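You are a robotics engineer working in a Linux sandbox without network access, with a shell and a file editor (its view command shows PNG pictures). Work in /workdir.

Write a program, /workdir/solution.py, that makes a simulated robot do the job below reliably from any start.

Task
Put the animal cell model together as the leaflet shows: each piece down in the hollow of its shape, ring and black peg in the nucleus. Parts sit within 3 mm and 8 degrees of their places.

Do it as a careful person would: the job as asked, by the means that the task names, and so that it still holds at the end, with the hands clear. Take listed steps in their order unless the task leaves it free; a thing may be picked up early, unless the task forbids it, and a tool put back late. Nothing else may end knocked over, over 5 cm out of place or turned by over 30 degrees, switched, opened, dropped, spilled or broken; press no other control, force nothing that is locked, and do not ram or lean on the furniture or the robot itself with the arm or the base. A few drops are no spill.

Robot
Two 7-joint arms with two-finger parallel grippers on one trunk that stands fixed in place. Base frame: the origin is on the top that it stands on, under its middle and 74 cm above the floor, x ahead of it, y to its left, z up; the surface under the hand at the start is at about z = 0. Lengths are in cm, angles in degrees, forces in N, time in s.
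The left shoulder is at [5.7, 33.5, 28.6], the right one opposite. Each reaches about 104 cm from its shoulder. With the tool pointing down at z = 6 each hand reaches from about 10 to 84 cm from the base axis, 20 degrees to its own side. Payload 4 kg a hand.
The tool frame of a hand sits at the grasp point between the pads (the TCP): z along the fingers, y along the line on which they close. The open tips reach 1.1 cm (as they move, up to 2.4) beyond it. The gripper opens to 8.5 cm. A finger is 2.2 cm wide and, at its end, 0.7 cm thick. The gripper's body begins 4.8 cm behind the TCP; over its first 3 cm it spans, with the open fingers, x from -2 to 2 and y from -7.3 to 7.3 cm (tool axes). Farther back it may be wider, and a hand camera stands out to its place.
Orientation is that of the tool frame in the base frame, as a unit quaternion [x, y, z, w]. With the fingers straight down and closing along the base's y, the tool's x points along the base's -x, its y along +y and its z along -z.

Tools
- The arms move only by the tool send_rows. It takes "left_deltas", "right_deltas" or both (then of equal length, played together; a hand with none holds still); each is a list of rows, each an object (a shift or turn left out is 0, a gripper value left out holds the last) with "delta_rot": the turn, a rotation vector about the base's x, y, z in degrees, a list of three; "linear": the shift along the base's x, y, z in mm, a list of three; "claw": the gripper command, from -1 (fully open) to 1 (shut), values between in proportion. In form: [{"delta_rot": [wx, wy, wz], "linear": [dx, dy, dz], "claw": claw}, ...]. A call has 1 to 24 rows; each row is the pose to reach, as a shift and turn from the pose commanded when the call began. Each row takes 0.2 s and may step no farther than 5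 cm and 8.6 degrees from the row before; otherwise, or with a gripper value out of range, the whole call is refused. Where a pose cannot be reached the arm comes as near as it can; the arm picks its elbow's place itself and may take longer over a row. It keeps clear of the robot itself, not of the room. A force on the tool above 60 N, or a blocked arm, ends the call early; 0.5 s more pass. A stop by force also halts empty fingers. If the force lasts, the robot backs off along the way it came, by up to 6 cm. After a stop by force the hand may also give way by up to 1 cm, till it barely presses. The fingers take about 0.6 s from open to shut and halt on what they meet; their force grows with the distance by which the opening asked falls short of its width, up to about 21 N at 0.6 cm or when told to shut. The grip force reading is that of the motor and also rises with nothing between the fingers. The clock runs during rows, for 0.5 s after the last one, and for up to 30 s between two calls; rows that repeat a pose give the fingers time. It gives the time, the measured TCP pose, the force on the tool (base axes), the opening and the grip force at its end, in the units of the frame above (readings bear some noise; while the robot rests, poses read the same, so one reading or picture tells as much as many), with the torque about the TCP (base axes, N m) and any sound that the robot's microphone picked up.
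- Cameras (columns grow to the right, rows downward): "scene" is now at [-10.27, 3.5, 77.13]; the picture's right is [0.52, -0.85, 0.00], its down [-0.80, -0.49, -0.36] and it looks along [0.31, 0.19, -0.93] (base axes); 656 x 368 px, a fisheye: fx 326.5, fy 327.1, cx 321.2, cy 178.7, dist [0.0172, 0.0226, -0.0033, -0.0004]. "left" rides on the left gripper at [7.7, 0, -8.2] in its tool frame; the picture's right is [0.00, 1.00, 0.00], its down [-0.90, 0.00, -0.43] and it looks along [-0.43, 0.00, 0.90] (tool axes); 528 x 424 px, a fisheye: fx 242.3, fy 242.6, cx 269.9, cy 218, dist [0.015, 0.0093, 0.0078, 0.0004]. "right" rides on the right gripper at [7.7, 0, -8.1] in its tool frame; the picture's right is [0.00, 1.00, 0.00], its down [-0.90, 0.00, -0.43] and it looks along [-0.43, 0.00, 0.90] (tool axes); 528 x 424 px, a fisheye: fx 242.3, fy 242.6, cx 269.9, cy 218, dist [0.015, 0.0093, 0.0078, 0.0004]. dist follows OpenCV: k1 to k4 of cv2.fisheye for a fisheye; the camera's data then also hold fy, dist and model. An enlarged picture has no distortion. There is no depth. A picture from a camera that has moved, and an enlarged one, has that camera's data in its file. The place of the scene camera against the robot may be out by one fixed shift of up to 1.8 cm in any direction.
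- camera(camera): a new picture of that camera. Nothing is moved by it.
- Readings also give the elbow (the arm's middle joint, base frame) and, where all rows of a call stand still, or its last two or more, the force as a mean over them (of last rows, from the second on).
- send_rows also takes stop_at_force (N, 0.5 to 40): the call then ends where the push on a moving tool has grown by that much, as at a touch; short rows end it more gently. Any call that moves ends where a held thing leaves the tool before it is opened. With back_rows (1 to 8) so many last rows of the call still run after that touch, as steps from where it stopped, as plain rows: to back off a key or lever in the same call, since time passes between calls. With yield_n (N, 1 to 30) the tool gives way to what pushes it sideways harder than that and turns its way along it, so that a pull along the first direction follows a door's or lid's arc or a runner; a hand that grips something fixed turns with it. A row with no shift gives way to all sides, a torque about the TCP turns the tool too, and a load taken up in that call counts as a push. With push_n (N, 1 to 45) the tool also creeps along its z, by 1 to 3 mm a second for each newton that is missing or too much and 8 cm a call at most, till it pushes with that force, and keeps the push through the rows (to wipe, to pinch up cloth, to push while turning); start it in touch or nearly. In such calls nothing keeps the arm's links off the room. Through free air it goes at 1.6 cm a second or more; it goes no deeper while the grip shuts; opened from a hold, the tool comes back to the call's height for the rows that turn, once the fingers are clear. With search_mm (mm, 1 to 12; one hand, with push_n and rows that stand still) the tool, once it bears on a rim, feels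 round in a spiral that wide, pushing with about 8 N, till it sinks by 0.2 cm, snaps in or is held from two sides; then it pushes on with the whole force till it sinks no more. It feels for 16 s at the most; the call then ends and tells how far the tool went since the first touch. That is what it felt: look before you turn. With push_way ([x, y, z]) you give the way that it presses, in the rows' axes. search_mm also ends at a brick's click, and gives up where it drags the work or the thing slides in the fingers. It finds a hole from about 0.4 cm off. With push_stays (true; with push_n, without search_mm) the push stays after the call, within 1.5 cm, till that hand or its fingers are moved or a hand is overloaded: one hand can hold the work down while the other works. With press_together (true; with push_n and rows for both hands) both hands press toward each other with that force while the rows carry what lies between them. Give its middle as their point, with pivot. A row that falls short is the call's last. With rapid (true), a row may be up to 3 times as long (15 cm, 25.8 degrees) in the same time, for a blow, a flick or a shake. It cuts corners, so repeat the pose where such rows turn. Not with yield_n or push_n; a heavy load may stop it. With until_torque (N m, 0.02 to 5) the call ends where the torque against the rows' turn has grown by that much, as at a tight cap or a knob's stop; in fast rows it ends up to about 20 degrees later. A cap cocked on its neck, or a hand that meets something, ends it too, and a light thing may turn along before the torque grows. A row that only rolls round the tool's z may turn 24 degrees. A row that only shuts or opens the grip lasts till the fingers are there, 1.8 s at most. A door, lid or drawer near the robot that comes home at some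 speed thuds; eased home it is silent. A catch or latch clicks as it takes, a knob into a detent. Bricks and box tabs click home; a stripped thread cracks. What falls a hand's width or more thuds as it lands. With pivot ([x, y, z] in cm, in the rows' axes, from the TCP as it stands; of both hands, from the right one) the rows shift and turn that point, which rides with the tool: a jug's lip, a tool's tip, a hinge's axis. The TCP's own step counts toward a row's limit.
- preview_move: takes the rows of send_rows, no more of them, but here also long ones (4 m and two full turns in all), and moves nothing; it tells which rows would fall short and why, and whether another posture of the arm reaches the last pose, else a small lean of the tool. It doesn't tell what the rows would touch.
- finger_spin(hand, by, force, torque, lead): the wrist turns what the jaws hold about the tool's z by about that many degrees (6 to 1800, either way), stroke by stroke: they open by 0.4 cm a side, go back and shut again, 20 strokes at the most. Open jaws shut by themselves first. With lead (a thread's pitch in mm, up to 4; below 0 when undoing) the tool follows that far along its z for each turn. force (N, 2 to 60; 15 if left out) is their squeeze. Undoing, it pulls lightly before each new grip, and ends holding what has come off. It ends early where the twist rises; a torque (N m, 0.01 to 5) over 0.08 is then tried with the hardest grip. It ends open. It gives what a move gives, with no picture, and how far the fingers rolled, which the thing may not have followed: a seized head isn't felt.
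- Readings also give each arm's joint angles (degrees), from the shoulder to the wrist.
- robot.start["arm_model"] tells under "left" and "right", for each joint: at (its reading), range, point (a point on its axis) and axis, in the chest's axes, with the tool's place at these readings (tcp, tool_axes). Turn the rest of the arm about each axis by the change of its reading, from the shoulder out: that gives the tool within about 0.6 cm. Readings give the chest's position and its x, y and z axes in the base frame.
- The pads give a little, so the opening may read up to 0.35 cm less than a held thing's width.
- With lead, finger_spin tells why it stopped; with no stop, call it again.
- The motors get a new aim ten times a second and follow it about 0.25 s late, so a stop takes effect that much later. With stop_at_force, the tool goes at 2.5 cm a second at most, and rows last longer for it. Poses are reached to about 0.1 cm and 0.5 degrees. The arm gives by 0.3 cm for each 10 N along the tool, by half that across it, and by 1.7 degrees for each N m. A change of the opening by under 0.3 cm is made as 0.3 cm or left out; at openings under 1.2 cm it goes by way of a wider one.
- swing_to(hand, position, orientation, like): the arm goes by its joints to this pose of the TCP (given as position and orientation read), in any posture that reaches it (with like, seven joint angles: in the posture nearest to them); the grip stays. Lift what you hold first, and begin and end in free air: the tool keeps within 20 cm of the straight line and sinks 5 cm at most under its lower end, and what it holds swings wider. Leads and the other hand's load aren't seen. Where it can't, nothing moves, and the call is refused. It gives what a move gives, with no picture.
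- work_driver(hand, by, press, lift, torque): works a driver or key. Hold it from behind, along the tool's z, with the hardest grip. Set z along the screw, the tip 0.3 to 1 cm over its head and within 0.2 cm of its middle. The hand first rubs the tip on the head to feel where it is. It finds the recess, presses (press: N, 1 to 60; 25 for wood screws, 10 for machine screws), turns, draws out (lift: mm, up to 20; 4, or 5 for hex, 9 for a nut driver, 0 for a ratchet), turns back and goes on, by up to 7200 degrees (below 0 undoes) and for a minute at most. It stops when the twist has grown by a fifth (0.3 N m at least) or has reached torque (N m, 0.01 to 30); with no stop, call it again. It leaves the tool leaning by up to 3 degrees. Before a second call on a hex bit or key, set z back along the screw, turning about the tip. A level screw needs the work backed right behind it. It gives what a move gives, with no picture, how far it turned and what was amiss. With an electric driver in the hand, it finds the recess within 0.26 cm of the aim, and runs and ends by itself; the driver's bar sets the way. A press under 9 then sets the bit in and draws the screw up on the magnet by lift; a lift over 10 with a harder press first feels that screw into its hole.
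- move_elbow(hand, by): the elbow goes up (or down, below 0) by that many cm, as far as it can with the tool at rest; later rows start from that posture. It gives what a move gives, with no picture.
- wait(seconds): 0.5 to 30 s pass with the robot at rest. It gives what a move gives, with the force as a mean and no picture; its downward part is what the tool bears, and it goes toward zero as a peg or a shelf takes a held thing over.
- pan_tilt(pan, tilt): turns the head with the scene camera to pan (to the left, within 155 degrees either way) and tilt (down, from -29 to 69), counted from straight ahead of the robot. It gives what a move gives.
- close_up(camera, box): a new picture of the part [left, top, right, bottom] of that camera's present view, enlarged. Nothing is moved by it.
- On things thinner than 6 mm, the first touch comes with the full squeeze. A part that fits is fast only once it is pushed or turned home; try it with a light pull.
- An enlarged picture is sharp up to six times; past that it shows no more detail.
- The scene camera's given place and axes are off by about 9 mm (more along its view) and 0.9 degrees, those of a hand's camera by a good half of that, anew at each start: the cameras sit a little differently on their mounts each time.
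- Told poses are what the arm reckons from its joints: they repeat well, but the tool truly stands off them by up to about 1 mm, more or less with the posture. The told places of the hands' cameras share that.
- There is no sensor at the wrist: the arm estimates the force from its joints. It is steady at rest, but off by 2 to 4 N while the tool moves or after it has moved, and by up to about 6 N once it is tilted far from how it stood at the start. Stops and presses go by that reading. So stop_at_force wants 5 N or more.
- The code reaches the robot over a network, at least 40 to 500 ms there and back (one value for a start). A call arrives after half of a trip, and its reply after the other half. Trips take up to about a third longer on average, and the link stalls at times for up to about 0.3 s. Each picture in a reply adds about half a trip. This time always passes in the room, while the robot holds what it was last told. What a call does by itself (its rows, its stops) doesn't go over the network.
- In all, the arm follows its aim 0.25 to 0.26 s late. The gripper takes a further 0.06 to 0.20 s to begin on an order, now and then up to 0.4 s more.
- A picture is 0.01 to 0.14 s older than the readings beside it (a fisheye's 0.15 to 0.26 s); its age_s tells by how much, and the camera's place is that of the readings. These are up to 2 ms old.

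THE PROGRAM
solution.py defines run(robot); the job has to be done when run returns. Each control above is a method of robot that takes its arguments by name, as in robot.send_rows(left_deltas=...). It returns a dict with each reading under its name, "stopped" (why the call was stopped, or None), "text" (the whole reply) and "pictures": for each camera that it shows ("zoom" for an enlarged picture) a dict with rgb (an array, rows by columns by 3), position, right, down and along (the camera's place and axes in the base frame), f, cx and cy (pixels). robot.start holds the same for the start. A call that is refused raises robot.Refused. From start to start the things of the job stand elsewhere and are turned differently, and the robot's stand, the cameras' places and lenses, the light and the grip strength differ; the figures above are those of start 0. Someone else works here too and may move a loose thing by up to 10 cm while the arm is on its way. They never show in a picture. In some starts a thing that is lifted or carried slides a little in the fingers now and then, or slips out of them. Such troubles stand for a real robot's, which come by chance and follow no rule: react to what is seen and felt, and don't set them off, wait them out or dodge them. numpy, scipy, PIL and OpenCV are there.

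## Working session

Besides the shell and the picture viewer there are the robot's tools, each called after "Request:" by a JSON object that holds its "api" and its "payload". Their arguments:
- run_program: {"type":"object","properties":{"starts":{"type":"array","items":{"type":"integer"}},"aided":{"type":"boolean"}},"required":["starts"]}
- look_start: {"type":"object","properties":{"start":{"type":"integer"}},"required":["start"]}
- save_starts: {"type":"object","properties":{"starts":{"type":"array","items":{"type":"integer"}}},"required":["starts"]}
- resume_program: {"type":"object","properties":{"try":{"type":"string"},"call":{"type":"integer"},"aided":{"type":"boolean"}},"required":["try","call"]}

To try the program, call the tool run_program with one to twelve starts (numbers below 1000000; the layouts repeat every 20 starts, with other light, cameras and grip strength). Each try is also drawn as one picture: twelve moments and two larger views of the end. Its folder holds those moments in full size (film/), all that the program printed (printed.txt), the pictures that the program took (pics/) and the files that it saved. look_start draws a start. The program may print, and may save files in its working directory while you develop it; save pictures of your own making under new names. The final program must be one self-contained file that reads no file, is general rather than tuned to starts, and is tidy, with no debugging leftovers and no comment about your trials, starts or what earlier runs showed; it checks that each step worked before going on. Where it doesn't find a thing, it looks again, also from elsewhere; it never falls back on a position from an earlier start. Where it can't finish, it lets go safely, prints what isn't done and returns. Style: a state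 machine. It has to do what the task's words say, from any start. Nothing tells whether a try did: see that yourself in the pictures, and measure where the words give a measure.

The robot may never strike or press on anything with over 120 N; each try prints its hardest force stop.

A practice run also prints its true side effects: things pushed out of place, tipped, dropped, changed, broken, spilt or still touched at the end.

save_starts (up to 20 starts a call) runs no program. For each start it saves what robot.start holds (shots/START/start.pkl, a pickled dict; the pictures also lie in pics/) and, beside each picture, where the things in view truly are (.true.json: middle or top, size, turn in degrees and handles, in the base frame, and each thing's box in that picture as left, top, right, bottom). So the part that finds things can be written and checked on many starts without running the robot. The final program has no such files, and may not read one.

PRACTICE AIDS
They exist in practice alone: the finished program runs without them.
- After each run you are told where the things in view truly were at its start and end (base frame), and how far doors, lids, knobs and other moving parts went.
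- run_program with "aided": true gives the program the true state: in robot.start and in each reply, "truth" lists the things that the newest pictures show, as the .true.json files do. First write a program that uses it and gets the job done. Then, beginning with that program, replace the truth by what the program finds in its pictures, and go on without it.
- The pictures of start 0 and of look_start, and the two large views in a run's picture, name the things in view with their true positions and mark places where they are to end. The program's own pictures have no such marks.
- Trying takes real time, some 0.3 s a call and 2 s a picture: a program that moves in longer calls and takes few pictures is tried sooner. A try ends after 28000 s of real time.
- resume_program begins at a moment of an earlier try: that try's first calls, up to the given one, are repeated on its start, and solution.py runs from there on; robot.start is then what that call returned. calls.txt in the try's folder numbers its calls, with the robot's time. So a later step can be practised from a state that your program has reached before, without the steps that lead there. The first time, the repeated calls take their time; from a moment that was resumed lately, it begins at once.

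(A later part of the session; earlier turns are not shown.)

```bash
cd /workdir && cat src/f_scene.py src/g_arm.py
```

```text
# ---------------------------------------------------------------------------------------------
# What is known of the table
# ---------------------------------------------------------------------------------------------

@dataclass(frozen=True)
class Slot:
    """The place of one piece in the model."""
    kind: Kind
    index: int

    @property
    def sunk(self):
        """How deep the piece stands in it."""
        return self.kind.host.solid.bore[1] if self.kind.host else Body.TOP - Body.FLOOR

    @property
    def pose(self):
        """The piece's pose in the body's frame."""
        if self.kind.host:
            host, solid = Slot(self.kind.host, 0), self.kind.host.solid
            return shifted(host.pose, (0, 0, solid.height / 2 - self.sunk + self.kind.solid.height / 2))
        x, y, yaw = self.kind.hollows[self.index]
        return flat_pose(x, y, Body.FLOOR + self.kind.solid.height / 2, yaw)


SLOTS = [Slot(kind, index) for kind in LEAFLET_ORDER for index in range(kind.count)]


class Ground:
    """A map of the table: where the boards lie, and how high the loose pieces stand."""
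    CELL, CORNER, SHAPE = 0.25, np.array([-4.0, -76.0]), (640, 330)
    LEVELS = (1.0, 1.7, 2.4, 3.1, 3.7)
    TABLE, BOARD, PIECE, OWN = 1, 2, 3, 4

    def __init__(self):
        self.places = np.dstack(np.meshgrid(*(np.arange(n) for n in self.SHAPE[::-1]))) * self.CELL + self.CORNER
        self.surface = np.zeros(self.SHAPE, np.uint8)
        self.tops = np.zeros(self.SHAPE, np.float32)
        self.seen = np.zeros(self.SHAPE, bool)
        self.floor = self.height = np.full(self.SHAPE, BOARD_TOP, np.float32)

    def labels(self, view, masked, own):
        """For each pixel what it shows, or 0; and the same for the bare ground alone."""
        hue, saturation, _ = view.hsv
        pieces = np.max([patch_mask(view, kind) for kind in LEAFLET_ORDER], 0)
        bare = np.select([(view.greenness > 0.075) & (hue > 70) & (hue < 180),
                          (view.greenness < 0.055) & (saturation < 0.2)], [self.TABLE, self.BOARD]).astype(np.uint8)
        bare = cv2.medianBlur(bare, 5)
        labels = np.where(pieces, self.PIECE, bare).astype(np.uint8)
        if own:
            labels[view.grown(view.cover(*own), 0.25) > 0] = self.OWN
        free = view.open_area & (masked == 0)
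        return labels * free, bare * (free & (view.grown((labels > self.BOARD).astype(np.uint8), 0.4) == 0))

    def update(self, views, masks, own=None):
        """Takes in what the views show together. own: the solid and pose of a piece that is left out."""
        def read(view, image, z):
            pixels = view.project(np.dstack([self.places, np.full(self.SHAPE, z)]).astype(np.float32))
            return cv2.remap(image, pixels.astype(np.float32), None, cv2.INTER_NEAREST)

        labels, bare = zip(*(self.labels(view, masked, own) for view, masked in zip(views, masks)))
        for view, image in zip(views, bare):
            surface = read(view, image, BOARD_TOP / 2)
            self.surface = np.where(surface > 0, surface, self.surface)
        for level in self.LEVELS:
            shown = np.array([read(view, image, level) for view, image in zip(views, labels)])
            empty = ((shown == self.TABLE) | (shown == self.BOARD)).any(0)
            if level == self.LEVELS[0]:
                standing = (shown == self.PIECE).any(0)
                self.tops[shown.any(0)] = 0
                self.seen |= shown.any(0)
            standing &= ~empty
            self.tops[standing] = level + 0.4
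        self.tops *= ndimage.binary_opening(self.tops > 0, np.ones((2, 2)))
        grey = cv2.morphologyEx((self.surface == self.BOARD).astype(np.uint8), cv2.MORPH_OPEN, disc(5))
        boards = np.zeros(self.SHAPE, np.uint8)
        for contour in cv2.findContours(grey, cv2.RETR_EXTERNAL, cv2.CHAIN_APPROX_SIMPLE)[0]:
            if cv2.contourArea(contour) * self.CELL ** 2 > 60:
                cv2.fillConvexPoly(boards, cv2.boxPoints(cv2.minAreaRect(contour)).round().astype(np.int32), 1)
        self.floor = cv2.medianBlur(boards & (self.surface != self.TABLE), 5).astype(np.float32) * BOARD_TOP
        self.height = cv2.dilate(np.maximum(self.floor, self.tops), np.ones((3, 3), np.uint8))

    def cells(self, points):
        index = ((points[..., :2] - self.CORNER) / self.CELL + 0.5).astype(int)
        return np.clip(index[..., 1], 0, self.SHAPE[0] - 1), np.clip(index[..., 0], 0, self.SHAPE[1] - 1)

    def distance(self, points):
        return points[..., 2] - self.height[self.cells(points)]


@dataclass(eq=False)
class Sighting:
    """Where a loose piece seems to be, and how likely that is."""
    kind: Kind
    point: np.ndarray
    weight: float


class Scene:
    """The body, the leaflet, the seated and the loose pieces, and the robot's own stand."""
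    ABOVE_PIECES = 5.7

    def __init__(self, shoulders):
        self.body = self.leaflet = None
        self.seated = {}
        self.sightings = []
        self.ground = Ground()
        self.posts = [(0, 0, 6.5, 100)] + [(x, y, 5.5, z + 7) for x, y, z in shoulders]

    @property
    def travel_level(self):
        return self.ABOVE_PIECES if self.leaflet is not None else Leaflet.HEIGHT + 1

    def vacant(self, kind):
        return [slot for slot in SLOTS if slot.kind is kind and slot not in self.seated]

    def solids(self, apart_from=None):
        """The body and the seated pieces, as (solid, pose)."""
        return [(BODY, self.body)] + [(slot.kind.solid, self.body @ pose)
                                      for slot, pose in self.seated.items() if slot != apart_from]

    def from_fixtures(self, points, margin):
        """The distance from the leaflet, less a margin, and from the robot's posts."""
        room = np.min([np.maximum(np.hypot(points[..., 0] - x, points[..., 1] - y) - radius, points[..., 2] - top)
                       for x, y, radius, top in self.posts], 0)
        if self.leaflet is None:
            return room
        return np.minimum(room, Leaflet.distance(apply(inverse(self.leaflet), points)) - margin)

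    def headroom(self, points):
        """The room that points have in travel, where they stay above all pieces."""
        room = np.minimum(points[..., 2] - self.travel_level + 0.1, self.from_fixtures(points, np.minimum(points[..., 2] / 12, 1.5)))
        for slot, pose in self.seated.items():
            if slot.kind.host:
                offset = points - (self.body @ pose)[:3, 3]
                room = np.minimum(room, np.maximum(np.linalg.norm(offset[..., :2], axis=-1) - 3.0,
                                                   offset[..., 2] - slot.kind.solid.height / 2 - 0.6))
        return room

    def clearance(self, points):
        """The room that points have down among the pieces."""
        room = np.minimum(self.ground.distance(points), self.from_fixtures(points, np.minimum(points[..., 2] / 12, 1.5)))
        low = points[:, 2] < 8.5
        for solid, pose in self.solids():
            near = low & (np.linalg.norm(points - pose[:3, 3], axis=1) < solid.radius + 1)
            if near.any():
                distance = solid.distance(apply(inverse(pose), points[near])) - (0 if solid is BODY else 0.05)
                room[near] = np.minimum(room[near], distance)
        return room

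    def body_cover(self, view):
        rim = BODY.plate.middles + (Body.RIM + 0.15) * BODY.plate.normals
        return view.hull_of(apply(self.body, np.vstack([at_height(rim, 0), at_height(rim, Body.TOP)])))

    def masked(self, view):
        """The pixels that show the leaflet, the robot's posts or a seated piece."""
        across, up = np.meshgrid(np.linspace(-21.3, 21.3, 12), np.linspace(0, 31, 9))
        area = view.hull_of(apply(self.leaflet, Leaflet.on_face(across.ravel(), up.ravel())))
        for x, y, radius, top in self.posts:
            area |= view.hull_of(np.vstack([at_height(oval(radius - 1, radius - 1, 16) + (x, y), z)
                                            for z in np.linspace(0, min(top, 50), 10)]))
        seated = [view.cover(solid, pose) for solid, pose in self.solids()[1:]
                  if view.shows(pose[None, :3, 3], -solid.radius * view.middle_scale)[0]]
        return area | view.grown(np.max(seated, 0), 0.25) if seated else area

    def blobs(self, view, kinds):
        """The blobs of loose pieces of these kinds."""
        masked = self.masked(view)
        inside = view.hull_of(apply(self.body, at_height(BODY.plate.middles - 0.3 * BODY.plate.normals, Body.TOP)))
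        wall = self.body_cover(view) & ~inside & (view.hsv[1] < 0.72)
        return [blob for kind in kinds
                for blob in blobs_in(view, kind, masked | wall if kind in (CENTROSOME, MITOCHONDRION) else masked)]

    def map_ground(self, views, own=None):
        self.ground.update(views, [self.masked(view) | self.body_cover(view) for view in views], own)

    def notice(self, view):
        """Notes the loose pieces that a view shows."""
        for blob in self.blobs(view, [kind for kind in LEAFLET_ORDER if self.vacant(kind)]):
            point = view.on_level(blob.middle, 2.0)
            if BODY.plate.distance(apply(inverse(self.body), point)) < 0:
                point = view.on_level(blob.middle, Body.TOP + 1)
            self.remember(blob.kind, point, blob.weight)

    def remember(self, kind, point, weight):
        for known in self.sightings:
            if known.kind is kind and np.linalg.norm(known.point[:2] - point[:2]) < 2.0:
                known.point = (known.weight * known.point + weight * point) / (known.weight + weight)
                known.weight += weight
                return
        self.sightings.append(Sighting(kind, point, weight))

    def forget(self, kind, pose):
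        """Drops the sightings that belong to a piece at this pose."""
        def belongs(sighting):
            gap = kind.solid.distance(apply(inverse(pose), np.r_[sighting.point[:2], pose[2, 3]]))
            return gap < (2.0 if sighting.kind is kind else 0.3)

        self.sightings = [sighting for sighting in self.sightings if not belongs(sighting)]

    def is_in(self, slot, pose):
        """Whether a piece at this pose sits in this slot."""
        place = self.body @ slot.pose
        offset = pose[:3, 3] - place[:3, 3]
        return bool(np.linalg.norm(offset[:2]) < (0.36 if slot.kind.host else 0.28) and abs(offset[2]) < 0.3
                    and turn_between(slot.kind, pose, place) < 7.5)

    def seat(self, slot, pose):
        local = inverse(self.body) @ pose
        self.seated[slot] = shifted(slot.pose, np.r_[np.clip(local[:2, 3] - slot.pose[:2, 3], -0.2, 0.2), 0])
        self.forget(slot.kind, pose)

    def track_body(self, views, solids=()):
        """Measures the body afresh in views from near. Tells whether it is still about where it was."""
        pose, share, count = refine_body(views, self.body, self.solids()[1:] + list(solids), free=(0, 1, 2, 5))
        if share > 0.55 and count > 25 and abs(pose[2, 3]) < 0.5:
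            self.body = pose
            return True
        return False

    def free_spots(self, radius):
        """Points on flat, bare ground with this much room round them, and how much more they have."""
        ground = self.ground
        places = np.dstack([ground.places, np.full(ground.SHAPE, 0.5)])
        taken = (ground.tops > 0) | ~ground.seen | (self.from_fixtures(places, 0) < 3)
        taken |= BODY.plate.distance(apply(inverse(self.body), places)) < 1
        room = ndimage.distance_transform_edt(~taken) * ground.CELL - radius
        edge = cv2.morphologyEx(ground.floor, cv2.MORPH_GRADIENT, disc(3)) > 0
        good = (room > 1.5) & (ndimage.distance_transform_edt(~edge) * ground.CELL > radius + 0.8)
        good[np.arange(ground.SHAPE[0]) % 6 > 0] = good[:, np.arange(ground.SHAPE[1]) % 6 > 0] = False
        return at_height(ground.places[good], ground.floor[good]), room[good]


# ---------------------------------------------------------------------------------------------
# The arms
# ---------------------------------------------------------------------------------------------

def hand_turn(heading, tilt=0.0):
    """The tool pointing down, its camera toward the heading. A positive tilt raises the camera."""
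    return turn(Z_AXIS, heading) @ turn(Y_AXIS, -tilt) @ np.diag([1.0, -1.0, -1.0])


def swing_and_heading(pose):
    swing = shortest_turn(-Z_AXIS, pose[:3, 2])
    return rotation_vector(swing), yaw_of(swing.T @ pose[:3, :3])


def separation(a, b):
    """How far two poses lie apart, in cm and in degrees."""
    step = difference(a, b)
    return float(np.linalg.norm(step[:3])), float(np.degrees(np.linalg.norm(step[3:])))


def straight(start, goal, pace):
    """The rows of a straight move, at most pace cm each."""
    length, angle = separation(goal, start)
    count = int(np.ceil(max(length / pace, angle / min(Arm.TURN_PACE, 6 * pace), 1e-6)))
    step = difference(goal, start)
    return [nudged(start, step * (k + 1) / count) for k in range(count)]


def way_out(tool):
    """The steepest direction in which the open fingers slide off what lies between them."""
    return unit(Z_AXIS - tool[:3, 1] * tool[2, 1])


class Link:
    """The robot, with the newest of its readings."""

    def __init__(self, robot):
        self.robot, self.start = robot, robot.start
        self.readings = dict(robot.start)

    def call(self, name, **arguments):
        """The reply to a call, or None if it was refused."""
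        try:
            reply = getattr(self.robot, name)(**arguments)
        except self.robot.Refused as refusal:
            print(f"{name} was refused: {refusal}")
            return None
        self.readings.update(reply)
        return reply


class Arm:
    """One arm: its kinematics, its moves and its hand's camera."""
    WRIST, UPPER_ARM, NEAREST, FARTHEST = 31.0, 42.1, 25.2, 72.0
    HOME = np.radians([-20, 15, 0, 80, 0, 85, 0])
    PACE, TURN_PACE, ROWS = 4.2, 7.8, 21
    MOUNT = make_pose(turn(Y_AXIS, -25.5) @ turn(Z_AXIS, 90), (7.7, 0, -8.15))

    def __init__(self, link, side):
        self.link, self.side = link, side
        model = link.start["arm_model"][side]
        chest = make_pose(np.array(link.start["chest axes"]).T, link.start["chest position"])
        self.zero, self.limits = np.radians(model["at"]), np.radians(model["range"])
        self.pivots, self.axes = apply(chest, model["point"]), unit(model["axis"]) @ chest[:3, :3].T
        self.zero_tool = chest @ make_pose(Rotation.from_matrix(np.array(model["tool_axes"]).T).as_matrix(),
                                           model["tcp"])
        self.shoulder = np.r_[self.pivots[0, :2], self.pivots[1, 2]]
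        self.lens = link.start["pictures"][side]
        self.camera = Camera()

    def reading(self, name):
        return self.link.readings[f"{self.side}_{name}"]

    @property
    def tool(self):
        return make_pose(Rotation.from_quat(self.reading("orientation")).as_matrix(), self.reading("position"))

    @property
    def joints(self):
        return np.radians(self.reading("joint angles"))

    @property
    def opening(self):
        return float(np.clip(self.reading("grip_width"), 0, Gripper.FULL))

    def chain(self, joints):
        """The tool's pose, and the joints' points and axes."""
        turns = Rotation.from_rotvec(self.axes * (joints - self.zero)[:, None]).as_matrix()
        rotation, shift, pivots, axes = np.eye(3), np.zeros(3), [], []
        for pivot, axis, own in zip(self.pivots, self.axes, turns):
            pivots.append(rotation @ pivot + shift)
            axes.append(rotation @ axis)
            rotation = rotation @ own
            shift = pivots[-1] - rotation @ pivot
        return make_pose(rotation, shift) @ self.zero_tool, np.array(pivots), np.array(axes)

    def follow(self, joints, rows):
        """The joint angles after these rows, or None if they come too near a joint's end."""
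        margins = np.radians([8, 4, 8, 1, 8, 4, 8])
        low, high = np.minimum(self.limits[:, 0] + margins, joints), np.maximum(self.limits[:, 1] - margins, joints)
        weights = np.array([0.01] * 3 + [1.0] * 3)
        for row in rows:
            for _ in range(6):
                tool, pivots, axes = self.chain(joints)
                miss = difference(row, tool) * weights
                if np.abs(miss).max() < 0.002:
                    break
                jacobian = np.c_[np.cross(axes, tool[:3, 3] - pivots), axes].T * weights[:, None]
                joints = joints + jacobian.T @ np.linalg.solve(jacobian @ jacobian.T + 1e-5 * np.eye(6), miss)
            else:
                return None
            if (joints < low - 0.005).any() or (joints > high + 0.005).any() or pivots[3, 2] < 22:
                return None
        return joints

    def wrist_offset(self, tools):
        return tools[..., :3, 3] - self.WRIST * tools[..., :3, 2] - self.shoulder

    def twist(self, tools):
        """The camera's heading, counted from the direction that leads away from the shoulder."""
        camera, z = tools[..., :3, 0], tools[..., :3, 2]
        camera = camera[..., :2] + z[..., :2] * (camera[..., 2] / np.maximum(1 - z[..., 2], 0.1))[..., None]
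        wrist = self.wrist_offset(tools)
        return wrapped(np.degrees(np.arctan2(camera[..., 1], camera[..., 0]) - np.arctan2(wrist[..., 1], wrist[..., 0])))

    def strain(self, tools):
        """How awkward these tool poses are for the arm: 0 is easy, infinity is out of reach."""
        wrist = self.wrist_offset(tools)
        span, from_above = np.linalg.norm(wrist, axis=-1), np.linalg.norm(wrist - self.UPPER_ARM * Z_AXIS, axis=-1)
        cost = 2 * ramp(span, 29, self.NEAREST) + 2 * ramp(span, 64, self.FARTHEST) + 2 * ramp(from_above, 41, 36)
        cost = cost + 3 * ramp(np.abs(self.twist(tools)), 135, 175)
        return np.where((span > self.NEAREST) & (span < self.FARTHEST) & (from_above > 36), cost, np.inf)

    def discomfort(self, points, margin=0):
        """How awkward it is to work at these points of the table; 0 where it is easy."""
        span = np.linalg.norm(points[..., :2] - self.shoulder[:2], axis=-1)
        return (6 * ramp(span - margin, 27, 17) + 3 * ramp(span + 2 * margin, 62, 71)
                + 50 * ramp(span + margin, 72, 85))

    def effort(self, start, goals):
        """About how many seconds it takes from one tool pose to others."""
        way = np.linalg.norm(goals[..., :3, 3] - start[..., :3, 3], axis=-1)
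        return np.maximum(way / self.PACE, np.abs(self.twist(goals) - self.twist(start)) / self.TURN_PACE) * 0.2

    def glide(self, start, goal, spin, level, bulge, points, shares):
        """Poses on the way from start to goal, with the points above a level and the wrist in reach."""
        (swing, heading), (last_swing, _) = swing_and_heading(start), swing_and_heading(goal)
        share = shares[:, None]
        poses = np.tile(np.eye(4), (len(shares), 1, 1))
        turns = Rotation.from_rotvec(swing + share * (last_swing - swing)) * \
            Rotation.from_rotvec(np.radians(heading + share * spin) * Z_AXIS)
        poses[:, :3, :3] = turns.as_matrix() @ hand_turn(0)
        poses[:, :3, 3] = start[:3, 3] + share * (goal[:3, 3] - start[:3, 3])
        poses[:, 0, 3] -= bulge * np.minimum(1, 2.5 * np.sin(np.pi * shares))
        poses[:, 2, 3] = np.maximum(poses[:, 2, 3], level - (poses[:, 2, :3] @ points.T).min(1))
        for height, radius in ((0, 28), (self.UPPER_ARM, 39)):
            wrist = self.wrist_offset(np.array([start, goal, *poses])) - height * Z_AXIS
            radius, wrist = min(radius, *np.linalg.norm(wrist[:2], axis=1)), wrist[2:]
            lack = np.sqrt(np.maximum(radius ** 2 - wrist[:, 2] ** 2, 0)) - np.linalg.norm(wrist[:, :2], axis=1)
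            poses[:, :2, 3] += unit(wrist[:, :2]) * np.maximum(lack, 0)[:, None]
        return poses

    def route(self, scene, start, joints, goal, load=np.zeros((0, 3)), pace=PACE):
        """Rows that lead up, across and down to the goal, and the joint angles there; or None.

        load: the points of what the hand holds, in the tool frame.
        """
        points = np.vstack([Gripper.HULL, load])
        spin = wrapped(swing_and_heading(goal)[1] - swing_and_heading(start)[1])
        spins = sorted((spin, spin - np.copysign(360, spin)), key=lambda s: abs(self.twist(start) + s))
        fine = np.linspace(0, 1, 121)
        for spin in spins[:2 if abs(self.twist(start) + spins[1]) < 290 else 1]:
            tries = 0
            for rise, bulge in ((0, 0), (2, 0), (0, 7), (2, 7), (8, 0), (2, 14), (8, 14), (23, 0)):
                way = partial(self.glide, start, goal, spin, scene.travel_level + rise, bulge, points)
                poses = way(fine)
                checked = poses[::3]
                if scene.headroom(points @ checked[:, :3, :3].transpose(0, 2, 1) + checked[:, None, :3, 3]).min() < 0:
                    continue
                turns = Rotation.from_matrix(poses[:, :3, :3])
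                steps = np.maximum(np.linalg.norm(np.diff(poses[:, :3, 3], axis=0), axis=1) / pace,
                                   np.degrees((turns[1:] * turns[:-1].inv()).magnitude()) / self.TURN_PACE)
                run = np.r_[0, np.cumsum(steps + 1e-9)]
                rows = list(way(np.interp(np.linspace(0, run[-1], int(run[-1]) + 2), run, fine)))
                if separation(start, rows[0])[0] > 0.2:
                    rows = straight(start, rows[0], min(pace, 2.5)) + rows
                if separation(goal, rows[-1])[0] > 0.2:
                    rows += [rows[-1]] + straight(rows[-1], goal, min(pace, 2.5))
                end = self.follow(joints, rows)
                if end is not None:
                    return rows, end
                tries += 1
                if tries == 2:
                    break
        return None

    def deltas(self, rows):
        steps = [difference(row, self.tool) for row in rows]
        return {f"{self.side}_deltas": [{"linear": (step[:3] * 10).tolist(), "delta_rot": np.degrees(step[3:]).tolist()}
                                        for step in steps]}

    def accepts(self, rows):
        """Whether the robot itself finds these rows in reach."""
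        kept = [rows[k] for k in np.unique(np.linspace(0, len(rows) - 1, 24).round().astype(int))]
        reply = self.link.call("preview_move", **self.deltas(kept))
        return reply is None or f"{self.side} hand would fall short" not in reply

    def play(self, rows, opening=None, **options):
        """Sends the rows. Tells whether the hand came to the last of them without a stop."""
        for part in np.array_split(np.array(rows), -(-len(rows) // self.ROWS)):
            deltas = self.deltas(part)
            if opening is not None:
                deltas[f"{self.side}_deltas"][0]["claw"] = float(np.clip(1 - 2 * opening / Gripper.FULL, -1, 1))
            reply = self.link.call("send_rows", **deltas, **options)
            length, angle = separation(self.tool, part[-1])
            if reply is None or reply["stopped"] or length > 0.7 or angle > 3:
                return False
        return True

    def travel(self, rows, opening=None):
        """Sends the rows and lets the hand come to rest."""
        return self.play(list(rows) + [rows[-1]] * 2, opening)

    def go_home(self, scene):
        """Brings the hand high and to its own side, with the elbow up. Tells whether it is there."""
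        homes = [np.r_[self.HOME[:6], np.radians(roll)] for roll in range(-135, 136, 15)]
        homes = sorted(((self.chain(joints)[0], joints) for joints in homes), key=lambda home: self.effort(self.tool, home[0]))
        for tool, joints in homes:
            way = self.route(scene, self.tool, self.joints, tool)
            if way and self.play(way[0]):
                break
        else:
            tool, joints = homes[0]
            self.play(straight(self.tool, shifted(self.tool, (0, 0, max(tool[2, 3] - self.tool[2, 3], 0))), self.PACE))
        if np.abs(self.joints - joints).max() > np.radians(20):
            self.link.call("swing_to", hand=self.side, position=tool[:3, 3].tolist(),
                           orientation=Rotation.from_matrix(tool[:3, :3]).as_quat().tolist(),
                           like=np.degrees(joints).tolist())
        return separation(self.tool, tool)[0] < 3

    def raise_elbow(self):
        """Undoes the sideways drift of the elbow, with the tool at rest."""
        _, pivots, _ = self.chain(self.joints)
        axis = unit(pivots[5] - pivots[1])
        out = pivots[3] - pivots[1] - axis * ((pivots[3] - pivots[1]) @ axis)
        sag = np.linalg.norm(out) * np.linalg.norm(axis[:2]) - out[2]
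        if sag > 1.0:
            self.link.call("move_elbow", hand=self.side, by=float(sag))

    def go(self, scene, goal, load=np.zeros((0, 3)), pace=PACE, opening=None):
        """Travels above the pieces to a pose. Tells whether the hand is there."""
        way = self.route(scene, self.tool, self.joints, goal, load, pace)
        return bool(way) and self.travel(way[0], opening)

    def feel(self, goal, pace, force=8):
        """A straight move that ends at a touch."""
        return self.play(straight(self.tool, goal, pace), stop_at_force=force)

    def feel_round(self, radius):
        """Bears lightly on a rim and feels round it for the hole."""
        self.link.call("send_rows", **self.deltas([self.tool] * 2), push_n=8, push_way=[0, 0, -1], search_mm=10 * radius)

    def back_out(self, height):
        """Rises by this height, the way that the fingers slide off what lies between them."""
        way = way_out(self.tool)
        return self.play(straight(self.tool, shifted(self.tool, way * height / way[2]), 1.3))

    def grip(self, opening):
        claw = float(np.clip(1 - 2 * opening / Gripper.FULL, -1, 1))
        self.link.call("send_rows", **{f"{self.side}_deltas": [{"claw": claw}]})

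    def picture(self, point, half):
        """An enlarged view of what lies within about half cm of a point, or None."""
        lens, (height, width) = self.lens, self.lens["rgb"].shape[:2]
        local = apply(inverse(self.tool @ self.MOUNT @ self.camera.correction), point)
        angle = np.radians(angle_between(local, Z_AXIS))
        middle = np.array([lens["cx"], lens["cy"]]) + unit(local[:2]) * lens["f"] * angle
        radius = min(lens["f"] * np.arctan(half / np.linalg.norm(local)), height // 2 - 1)
        middle = np.clip(middle, radius, np.array([width, height]) - radius)
        box = np.r_[middle - radius, middle + radius].round().astype(int).tolist()
        reply = self.link.call("close_up", camera=self.side, box=box)
        return reply and View(reply["pictures"]["zoom"], self.camera, self.tool, self.opening)

    def look(self, scene, point, distance, half, slant=(0, 0), unlike=(), twist=None, opening=Gripper.FULL):
        """Brings the camera about this far from a point and takes a view of it, or returns None.

        slant: the wanted angles (degrees, along x and y) of the eye from straight above the point.
        unlike: views from whose directions this one is to differ. twist: the one wanted.
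        """
        slants = slant + np.vstack([[(0, 0)], oval(7, 7, 6), oval(14, 14, 10), oval(22, 22, 14), oval(32, 32, 14)])
        toward = at_height(unit(slants) * np.sin(np.radians(np.linalg.norm(slants, axis=1)))[:, None],
                           np.cos(np.radians(np.linalg.norm(slants, axis=1))))
        slant_cost = (np.linalg.norm(slants - slant, axis=1) / 14) ** 2
        for view in unlike:
            apart = np.degrees(np.arccos(np.clip(toward @ unit(view.eye - point), -1, 1)))
            slant_cost += 12 * ramp(apart, 26, 8)
        tilts, headings = (grid.ravel() for grid in np.meshgrid((-24, -12, 0, 12, 24), np.arange(0, 360, 15)))
        turns = np.array([hand_turn(*both) for both in zip(headings, tilts)])
        tools = np.tile(np.eye(4), (len(toward), len(turns), 1, 1))
        tools[..., :3, :3] = turns
        tools[..., :3, 3] = point + distance * toward[:, None] - turns @ self.MOUNT[:3, 3]
        sight = np.einsum("dk,tkj->dtj", -toward, turns @ self.MOUNT[:3, :3])
        sideways, upward = np.degrees(np.arcsin(sight[..., 0])), -np.degrees(np.arctan2(sight[..., 1], sight[..., 2]))
        spare = max(28 - np.degrees(np.arctan(half / distance)), 2)
        cost = slant_cost[:, None] + self.strain(tools) + 0.4 * self.effort(self.tool, tools) + np.maximum(tilts / 40, -tilts / 16)
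        cost += (np.maximum(np.abs(upward - 14) - spare, 0) / 4) ** 2 + (sideways / 15) ** 2
        if twist is not None:
            cost += (wrapped(self.twist(tools) - twist) / 15) ** 2
        tools, cost, tries = tools.reshape(-1, 4, 4), cost.ravel(), 0
        for k in np.argsort(cost)[:np.count_nonzero(cost < 30)]:
            if scene.headroom(apply(tools[k], Gripper.HULL)).min() < 0.5:
                continue
            way = self.route(scene, self.tool, self.joints, tools[k])
            if way and self.accepts(way[0]) and self.travel(way[0], opening):
                return self.picture(point, half)
            tries += 1
            if tries == 25:
                break
        return None
```

```bash
cd /workdir && cat src/h_plan.py
```

```text
# ---------------------------------------------------------------------------------------------
# Planning a grasp together with the setting down
# ---------------------------------------------------------------------------------------------

@dataclass
class Hold:
    """The tool's pose in the frame of the piece that it holds, and the width between its pads."""
    tool: np.ndarray
    width: float


@dataclass
class Goal:
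    """A pose to bring a piece to: in a slot of the model, or on a free spot to be taken up afresh."""
    pose: np.ndarray
    slot: Slot = None
    cost: float = 0.0


@dataclass
class Plan:
    kind: Kind
    pose: np.ndarray
    hold: Hold
    goal: Goal
    opening: float
    release: float
    cost: float


def slot_goals(scene, kind):
    spins = np.linspace(0, 360, kind.symmetry or 24, endpoint=False)
    return [Goal(scene.body @ slot.pose @ flat_pose(0, 0, 0, spin), slot) for slot in scene.vacant(kind) for spin in spins]


def spot_goals(scene, arms, kind, pose, up):
    """Poses on free spots in easy reach of these arms, with this direction of the piece's frame pointing up."""
    spots, room = scene.free_spots(kind.solid.radius)
    cost = np.linalg.norm(spots - pose[:3, 3], axis=1) / 12 + 3 * ramp(room, 6, 1.5) + 3 * ramp(spots[:, 0], 22, 10)
    cost += 2 * sum(arm.discomfort(spots, 5) for arm in arms)
    rotation, goals = shortest_turn(up, Z_AXIS), []
    height = -(kind.solid.hull @ up).min()
    for _ in range(min(6, len(spots))):
        k = cost.argmin()
        if np.isfinite(cost[k]):
            goals += [Goal(make_pose(turn(Z_AXIS, yaw) @ rotation, spots[k] + (0, 0, height)), None, cost[k])
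                      for yaw in range(0, 360, 15)]
        cost[np.linalg.norm(spots - spots[k], axis=1) < 7] = np.inf
    for goal in goals if abs(up[2]) < 0.5 else ():
        foot = np.degrees(np.arctan2(-goal.pose[1, 2], -goal.pose[0, 2]))
        raising = make_pose(hand_turn(foot, 58), goal.pose[:3, 3] + (0, 0, 2.5))
        goal.cost += min(arms[0].strain(raising), 8) + 6 * (scene.clearance(apply(raising, Gripper.HULL)).min() < 0)
    return goals


def resting_ways(kind, pose):
    """The directions of the piece's frame to set upward on a free spot, the most useful first."""
    now = pose[2, :3]
    ways = [Z_AXIS, -Z_AXIS] if kind.reversible else [Z_AXIS]
    for up in sorted(kind.solid.rests, key=lambda up: -up @ now):
        if len(ways) < 7 and all(angle_between(up, other) > 40 for other in ways):
            ways.append(up)
    return [up for up in ways if angle_between(up, now) < 112]


def side_pinches(kind, ups):
    """Pinches across a piece's walls: the point between the pads, the tool's rotation, and a cost."""
    grips = [(*grip, 0.7 * rank) for rank, grip in enumerate(kind.grips)] or [(0, 0, way, 0) for way in range(0, 180, 15)]
    if kind.grips and abs(ups[0][2]) < 0.7:
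        grips.append((0, 0, np.degrees(np.arctan2(ups[0][1], ups[0][0])) + 90, 5))
    for x, y, direction, cost in grips:
        for heading in (direction + 90, direction - 90):
            for tilt in range(-170, 181, 10 if angle_between(*ups) < 45 else 5):
                yield np.array([x, y, 0.0]), hand_turn(heading, tilt), cost


def end_pinches(up):
    """Pinches of a lying piece by its top and its foot."""
    down = -unit(up * (1, 1, 0))
    for closing in (Z_AXIS, -Z_AXIS):
        rotation = np.c_[np.cross(closing, down), closing, down]
        for aside in (0, -0.45, 0.45, -0.85, 0.85):
            for tilt in (0, -7, 7, -15, 15, 30):
                yield aside * rotation[:, 0], rotation @ turn(Y_AXIS, tilt), 1 + 3 * abs(aside)


def pinches(kind, ups, most_lean):
    """The pinches that suit a piece with each of these two directions up, with their costs."""
    lying = max(abs(up[2]) for up in ups) < 0.6
    for point, rotation, cost in [*side_pinches(kind, ups), *(end_pinches(ups[0]) if lying else ())]:
        local = np.array(ups) @ rotation
        leans, askew = np.degrees(np.arccos(np.clip(-local[:, 2], -1, 1))), np.abs(local[:, 1]).max()
        if leans[0] < 66 and leans[1] < most_lean and local[:, 0].min() > -0.72 and askew < 0.6:
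            camera_low = ramp(-local[:, 0], 0.3, 0.72).sum()
            yield point, rotation, cost + leans[0] / 30 + leans[1] / 5 + 6 * camera_low + 12 * askew


def make_hold(solid, point, rotation, floors):
    """The hold whose pads reach as deep as the floors, given as (up, level), allow; None if too shallow."""
    half, pad = Gripper.PAD_HALF_WIDTH, point
    for up, level in floors:
        lowest = pad @ up - half * (abs(rotation[:, 0] @ up) + abs(rotation[:, 2] @ up))
        pad = pad + up * max(level - lowest, 0)
    heights = np.arange(solid.FOOT_CHAMFER - solid.height / 2, solid.height / 2 - solid.chamfer, 0.05)
    by_ends = abs(rotation[2, 1]) > 0.9
    contact = np.outer(np.arange(-0.6, 0.6, 0.05), floors[0][0]) if by_ends else point + np.outer(heights, Z_AXIS)
    contact = (contact - pad) @ rotation
    if 0.05 * np.sum((np.abs(contact[:, 0]) < half - 0.15) & (contact[:, 2] < half - 0.15)) < 0.3:
        return None
    wall = (np.vstack([solid.hull] + [at_height(solid.outline.points, z) for z in heights[::4]]) - pad) @ rotation
    between = wall[(np.abs(wall[:, 0]) < half + 0.05) & (wall[:, 2] < half), 1]
    width = float(np.ptp(between)) if len(between) else np.inf
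    if width > Gripper.FULL - 0.9:
        return None
    offset = (0, (between.max() + between.min()) / 2, half - Gripper.reach(width))
    return Hold(make_pose(rotation, pad + rotation @ offset), width)


def hand_fits(scene, solid, pose, hold, opening):
    """Whether the hand has room to close on a piece at this pose, and to leave it with this opening."""
    tool = pose @ hold.tool
    for width, lift in ((opening, 0), (hold.width, 0), (opening, 1.2), (opening, 2.6)):
        points, wanted = Gripper.points(round(width, 1))
        points = apply(tool, points) + lift * way_out(tool)
        if (scene.clearance(points) - wanted).min() < 0.1:
            return False
        near = points[np.linalg.norm(points - pose[:3, 3], axis=1) < solid.radius + 0.5]
        if width == opening and len(near) and solid.distance(apply(inverse(pose), near)).min() < 0.1:
            return False
    return True


def above_pick(scene, solid, pose, hold):
    """Where the hand waits over a piece, clear of it."""
    tool = pose @ hold.tool
    level = max(scene.travel_level, apply(pose, solid.hull)[:, 2].max() + 1.5)
    lowest = apply(tool, Gripper.points(round(hold.width, 1))[0])[:, 2].min()
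    return shifted(tool, way_out(tool) * max(level - lowest, 2.5) / way_out(tool)[2])


def above_goal(scene, solid, goal):
    """The pose of the piece when it is carried over its goal."""
    bottom = solid.lowest(goal.pose)
    return shifted(goal.pose, (0, 0, max(scene.travel_level - bottom, (goal.slot.sunk if goal.slot else 0) + 1.2)))


def load_of(solid, hold):
    return apply(inverse(hold.tool), solid.surface[::3])


CARRY_PACE = 3.0


def rehearse(scene, arm, plan):
    """The rows of the whole plan, or None if the arm cannot follow them."""
    solid, hold = plan.kind.solid, plan.hold
    hover, over = above_pick(scene, solid, plan.pose, hold), above_goal(scene, solid, plan.goal) @ hold.tool
    there = arm.route(scene, arm.tool, arm.joints, hover)
    dip = [plan.pose @ hold.tool, hover]
    joints = there and arm.follow(there[1], dip)
    carry = joints is not None and arm.route(scene, hover, joints, over, load_of(solid, hold))
    down = [plan.goal.pose @ hold.tool]
    if carry and arm.follow(carry[1], down) is not None:
        return there[0] + dip + carry[0] + down
    return None


def make_plan(scene, arm, kind, pose, goals, preview=True):
    """The easiest plan that takes a piece to one of the goals, which all have the same side of it up."""
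    solid = kind.solid
    ups = (pose[2, :3], goals[0].pose[2, :3]) if goals else ()
    ways = list(pinches(kind, ups, 31 if goals[0].slot else 66)) if goals else []
    if not ways:
        return None
    sunk = goals[0].slot.sunk if goals[0].slot else 0
    backs, openings, releases = (0, 0.35, 0.68), (1.7, 0.9), (1.2, 0.7)
    rough = np.array([make_pose(rotation, point - rotation[:, 2]) for point, rotation, _ in ways])
    picks, places = pose @ rough, np.array([goal.pose for goal in goals]) @ rough[:, None]
    cost = np.array([way[2] for way in ways]) + arm.strain(picks) + 0.25 * arm.effort(arm.tool, picks)
    cost = cost[:, None] + arm.strain(places) + 0.3 * arm.effort(picks[:, None], places) + [goal.cost for goal in goals]
    cost = (cost[:, None, :, None, None] + np.reshape([0, 1.5, 3.5], (3, 1, 1, 1))
            + np.reshape([0, 2.0], (2, 1)) + np.array([0, 1.2])).astype(np.float32)

    @lru_cache(maxsize=None)
    def hold_of(way, back):
        floors = [(up, (solid.hull @ up).min() + rim + 0.2 + backs[back]) for up, rim in zip(ups, (0, sunk))]
        return make_hold(solid, *ways[way][:2], floors)

    known = {}

    def fits(place, hold, extra):
        key = (np.round(place @ hold.tool, 2) + 0.0).tobytes(), extra
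        if key not in known:
            known[key] = hand_fits(scene, solid, place, hold, min(hold.width + extra, Gripper.FULL))
        return known[key]

    rehearsals = 0
    for _ in range(2500):
        way, back, goal, opening, release = np.unravel_index(cost.argmin(), cost.shape)
        if np.isinf(cost.min()) or rehearsals == 25:
            break
        hold = hold_of(way, back)
        if hold is None:
            cost[way, back] = np.inf
        elif not fits(pose, hold, openings[opening]):
            cost[way, back, :, opening] = np.inf
        elif not fits(goals[goal].pose, hold, releases[release]):
            cost[way, back, goal, :, release] = np.inf
        else:
            widths = np.minimum(hold.width + np.array([openings[opening], releases[release]]), Gripper.FULL)
            plan = Plan(kind, pose, hold, goals[goal], *widths, cost.min())
            rows = rehearse(scene, arm, plan)
            if rows and (not preview or arm.accepts(rows)):
                return plan
            rehearsals += 1
            cost[way] += 0.5
            cost[way, :, goal] = np.inf
    return None


def plan_for_slot(scene, arm, kind, pose, preview=True):
    return make_plan(scene, arm, kind, pose, slot_goals(scene, kind), preview) if lean_of(pose) < 35 else None


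def plan_for_spot(scene, arm, taker, kind, pose):
    """A plan that sets a piece on a free spot, standing if it can be, for the taker to go on from."""
    plans = (make_plan(scene, arm, kind, pose, spot_goals(scene, (arm, taker), kind, pose, up))
             for up in resting_ways(kind, pose))
    return next(filter(None, plans), None)


def levelled(kind, pose):
    """The pose of a round piece, spun about its axis until its x is level."""
    if kind.symmetry:
        return pose
    x = unit(np.cross(Z_AXIS, pose[:3, 2])) if 2 < lean_of(pose) < 178 else unit(X_AXIS - pose[:3, 2] * pose[0, 2])
    return make_pose(np.c_[x, np.cross(pose[:3, 2], x), pose[:3, 2]], pose[:3, 3])
```

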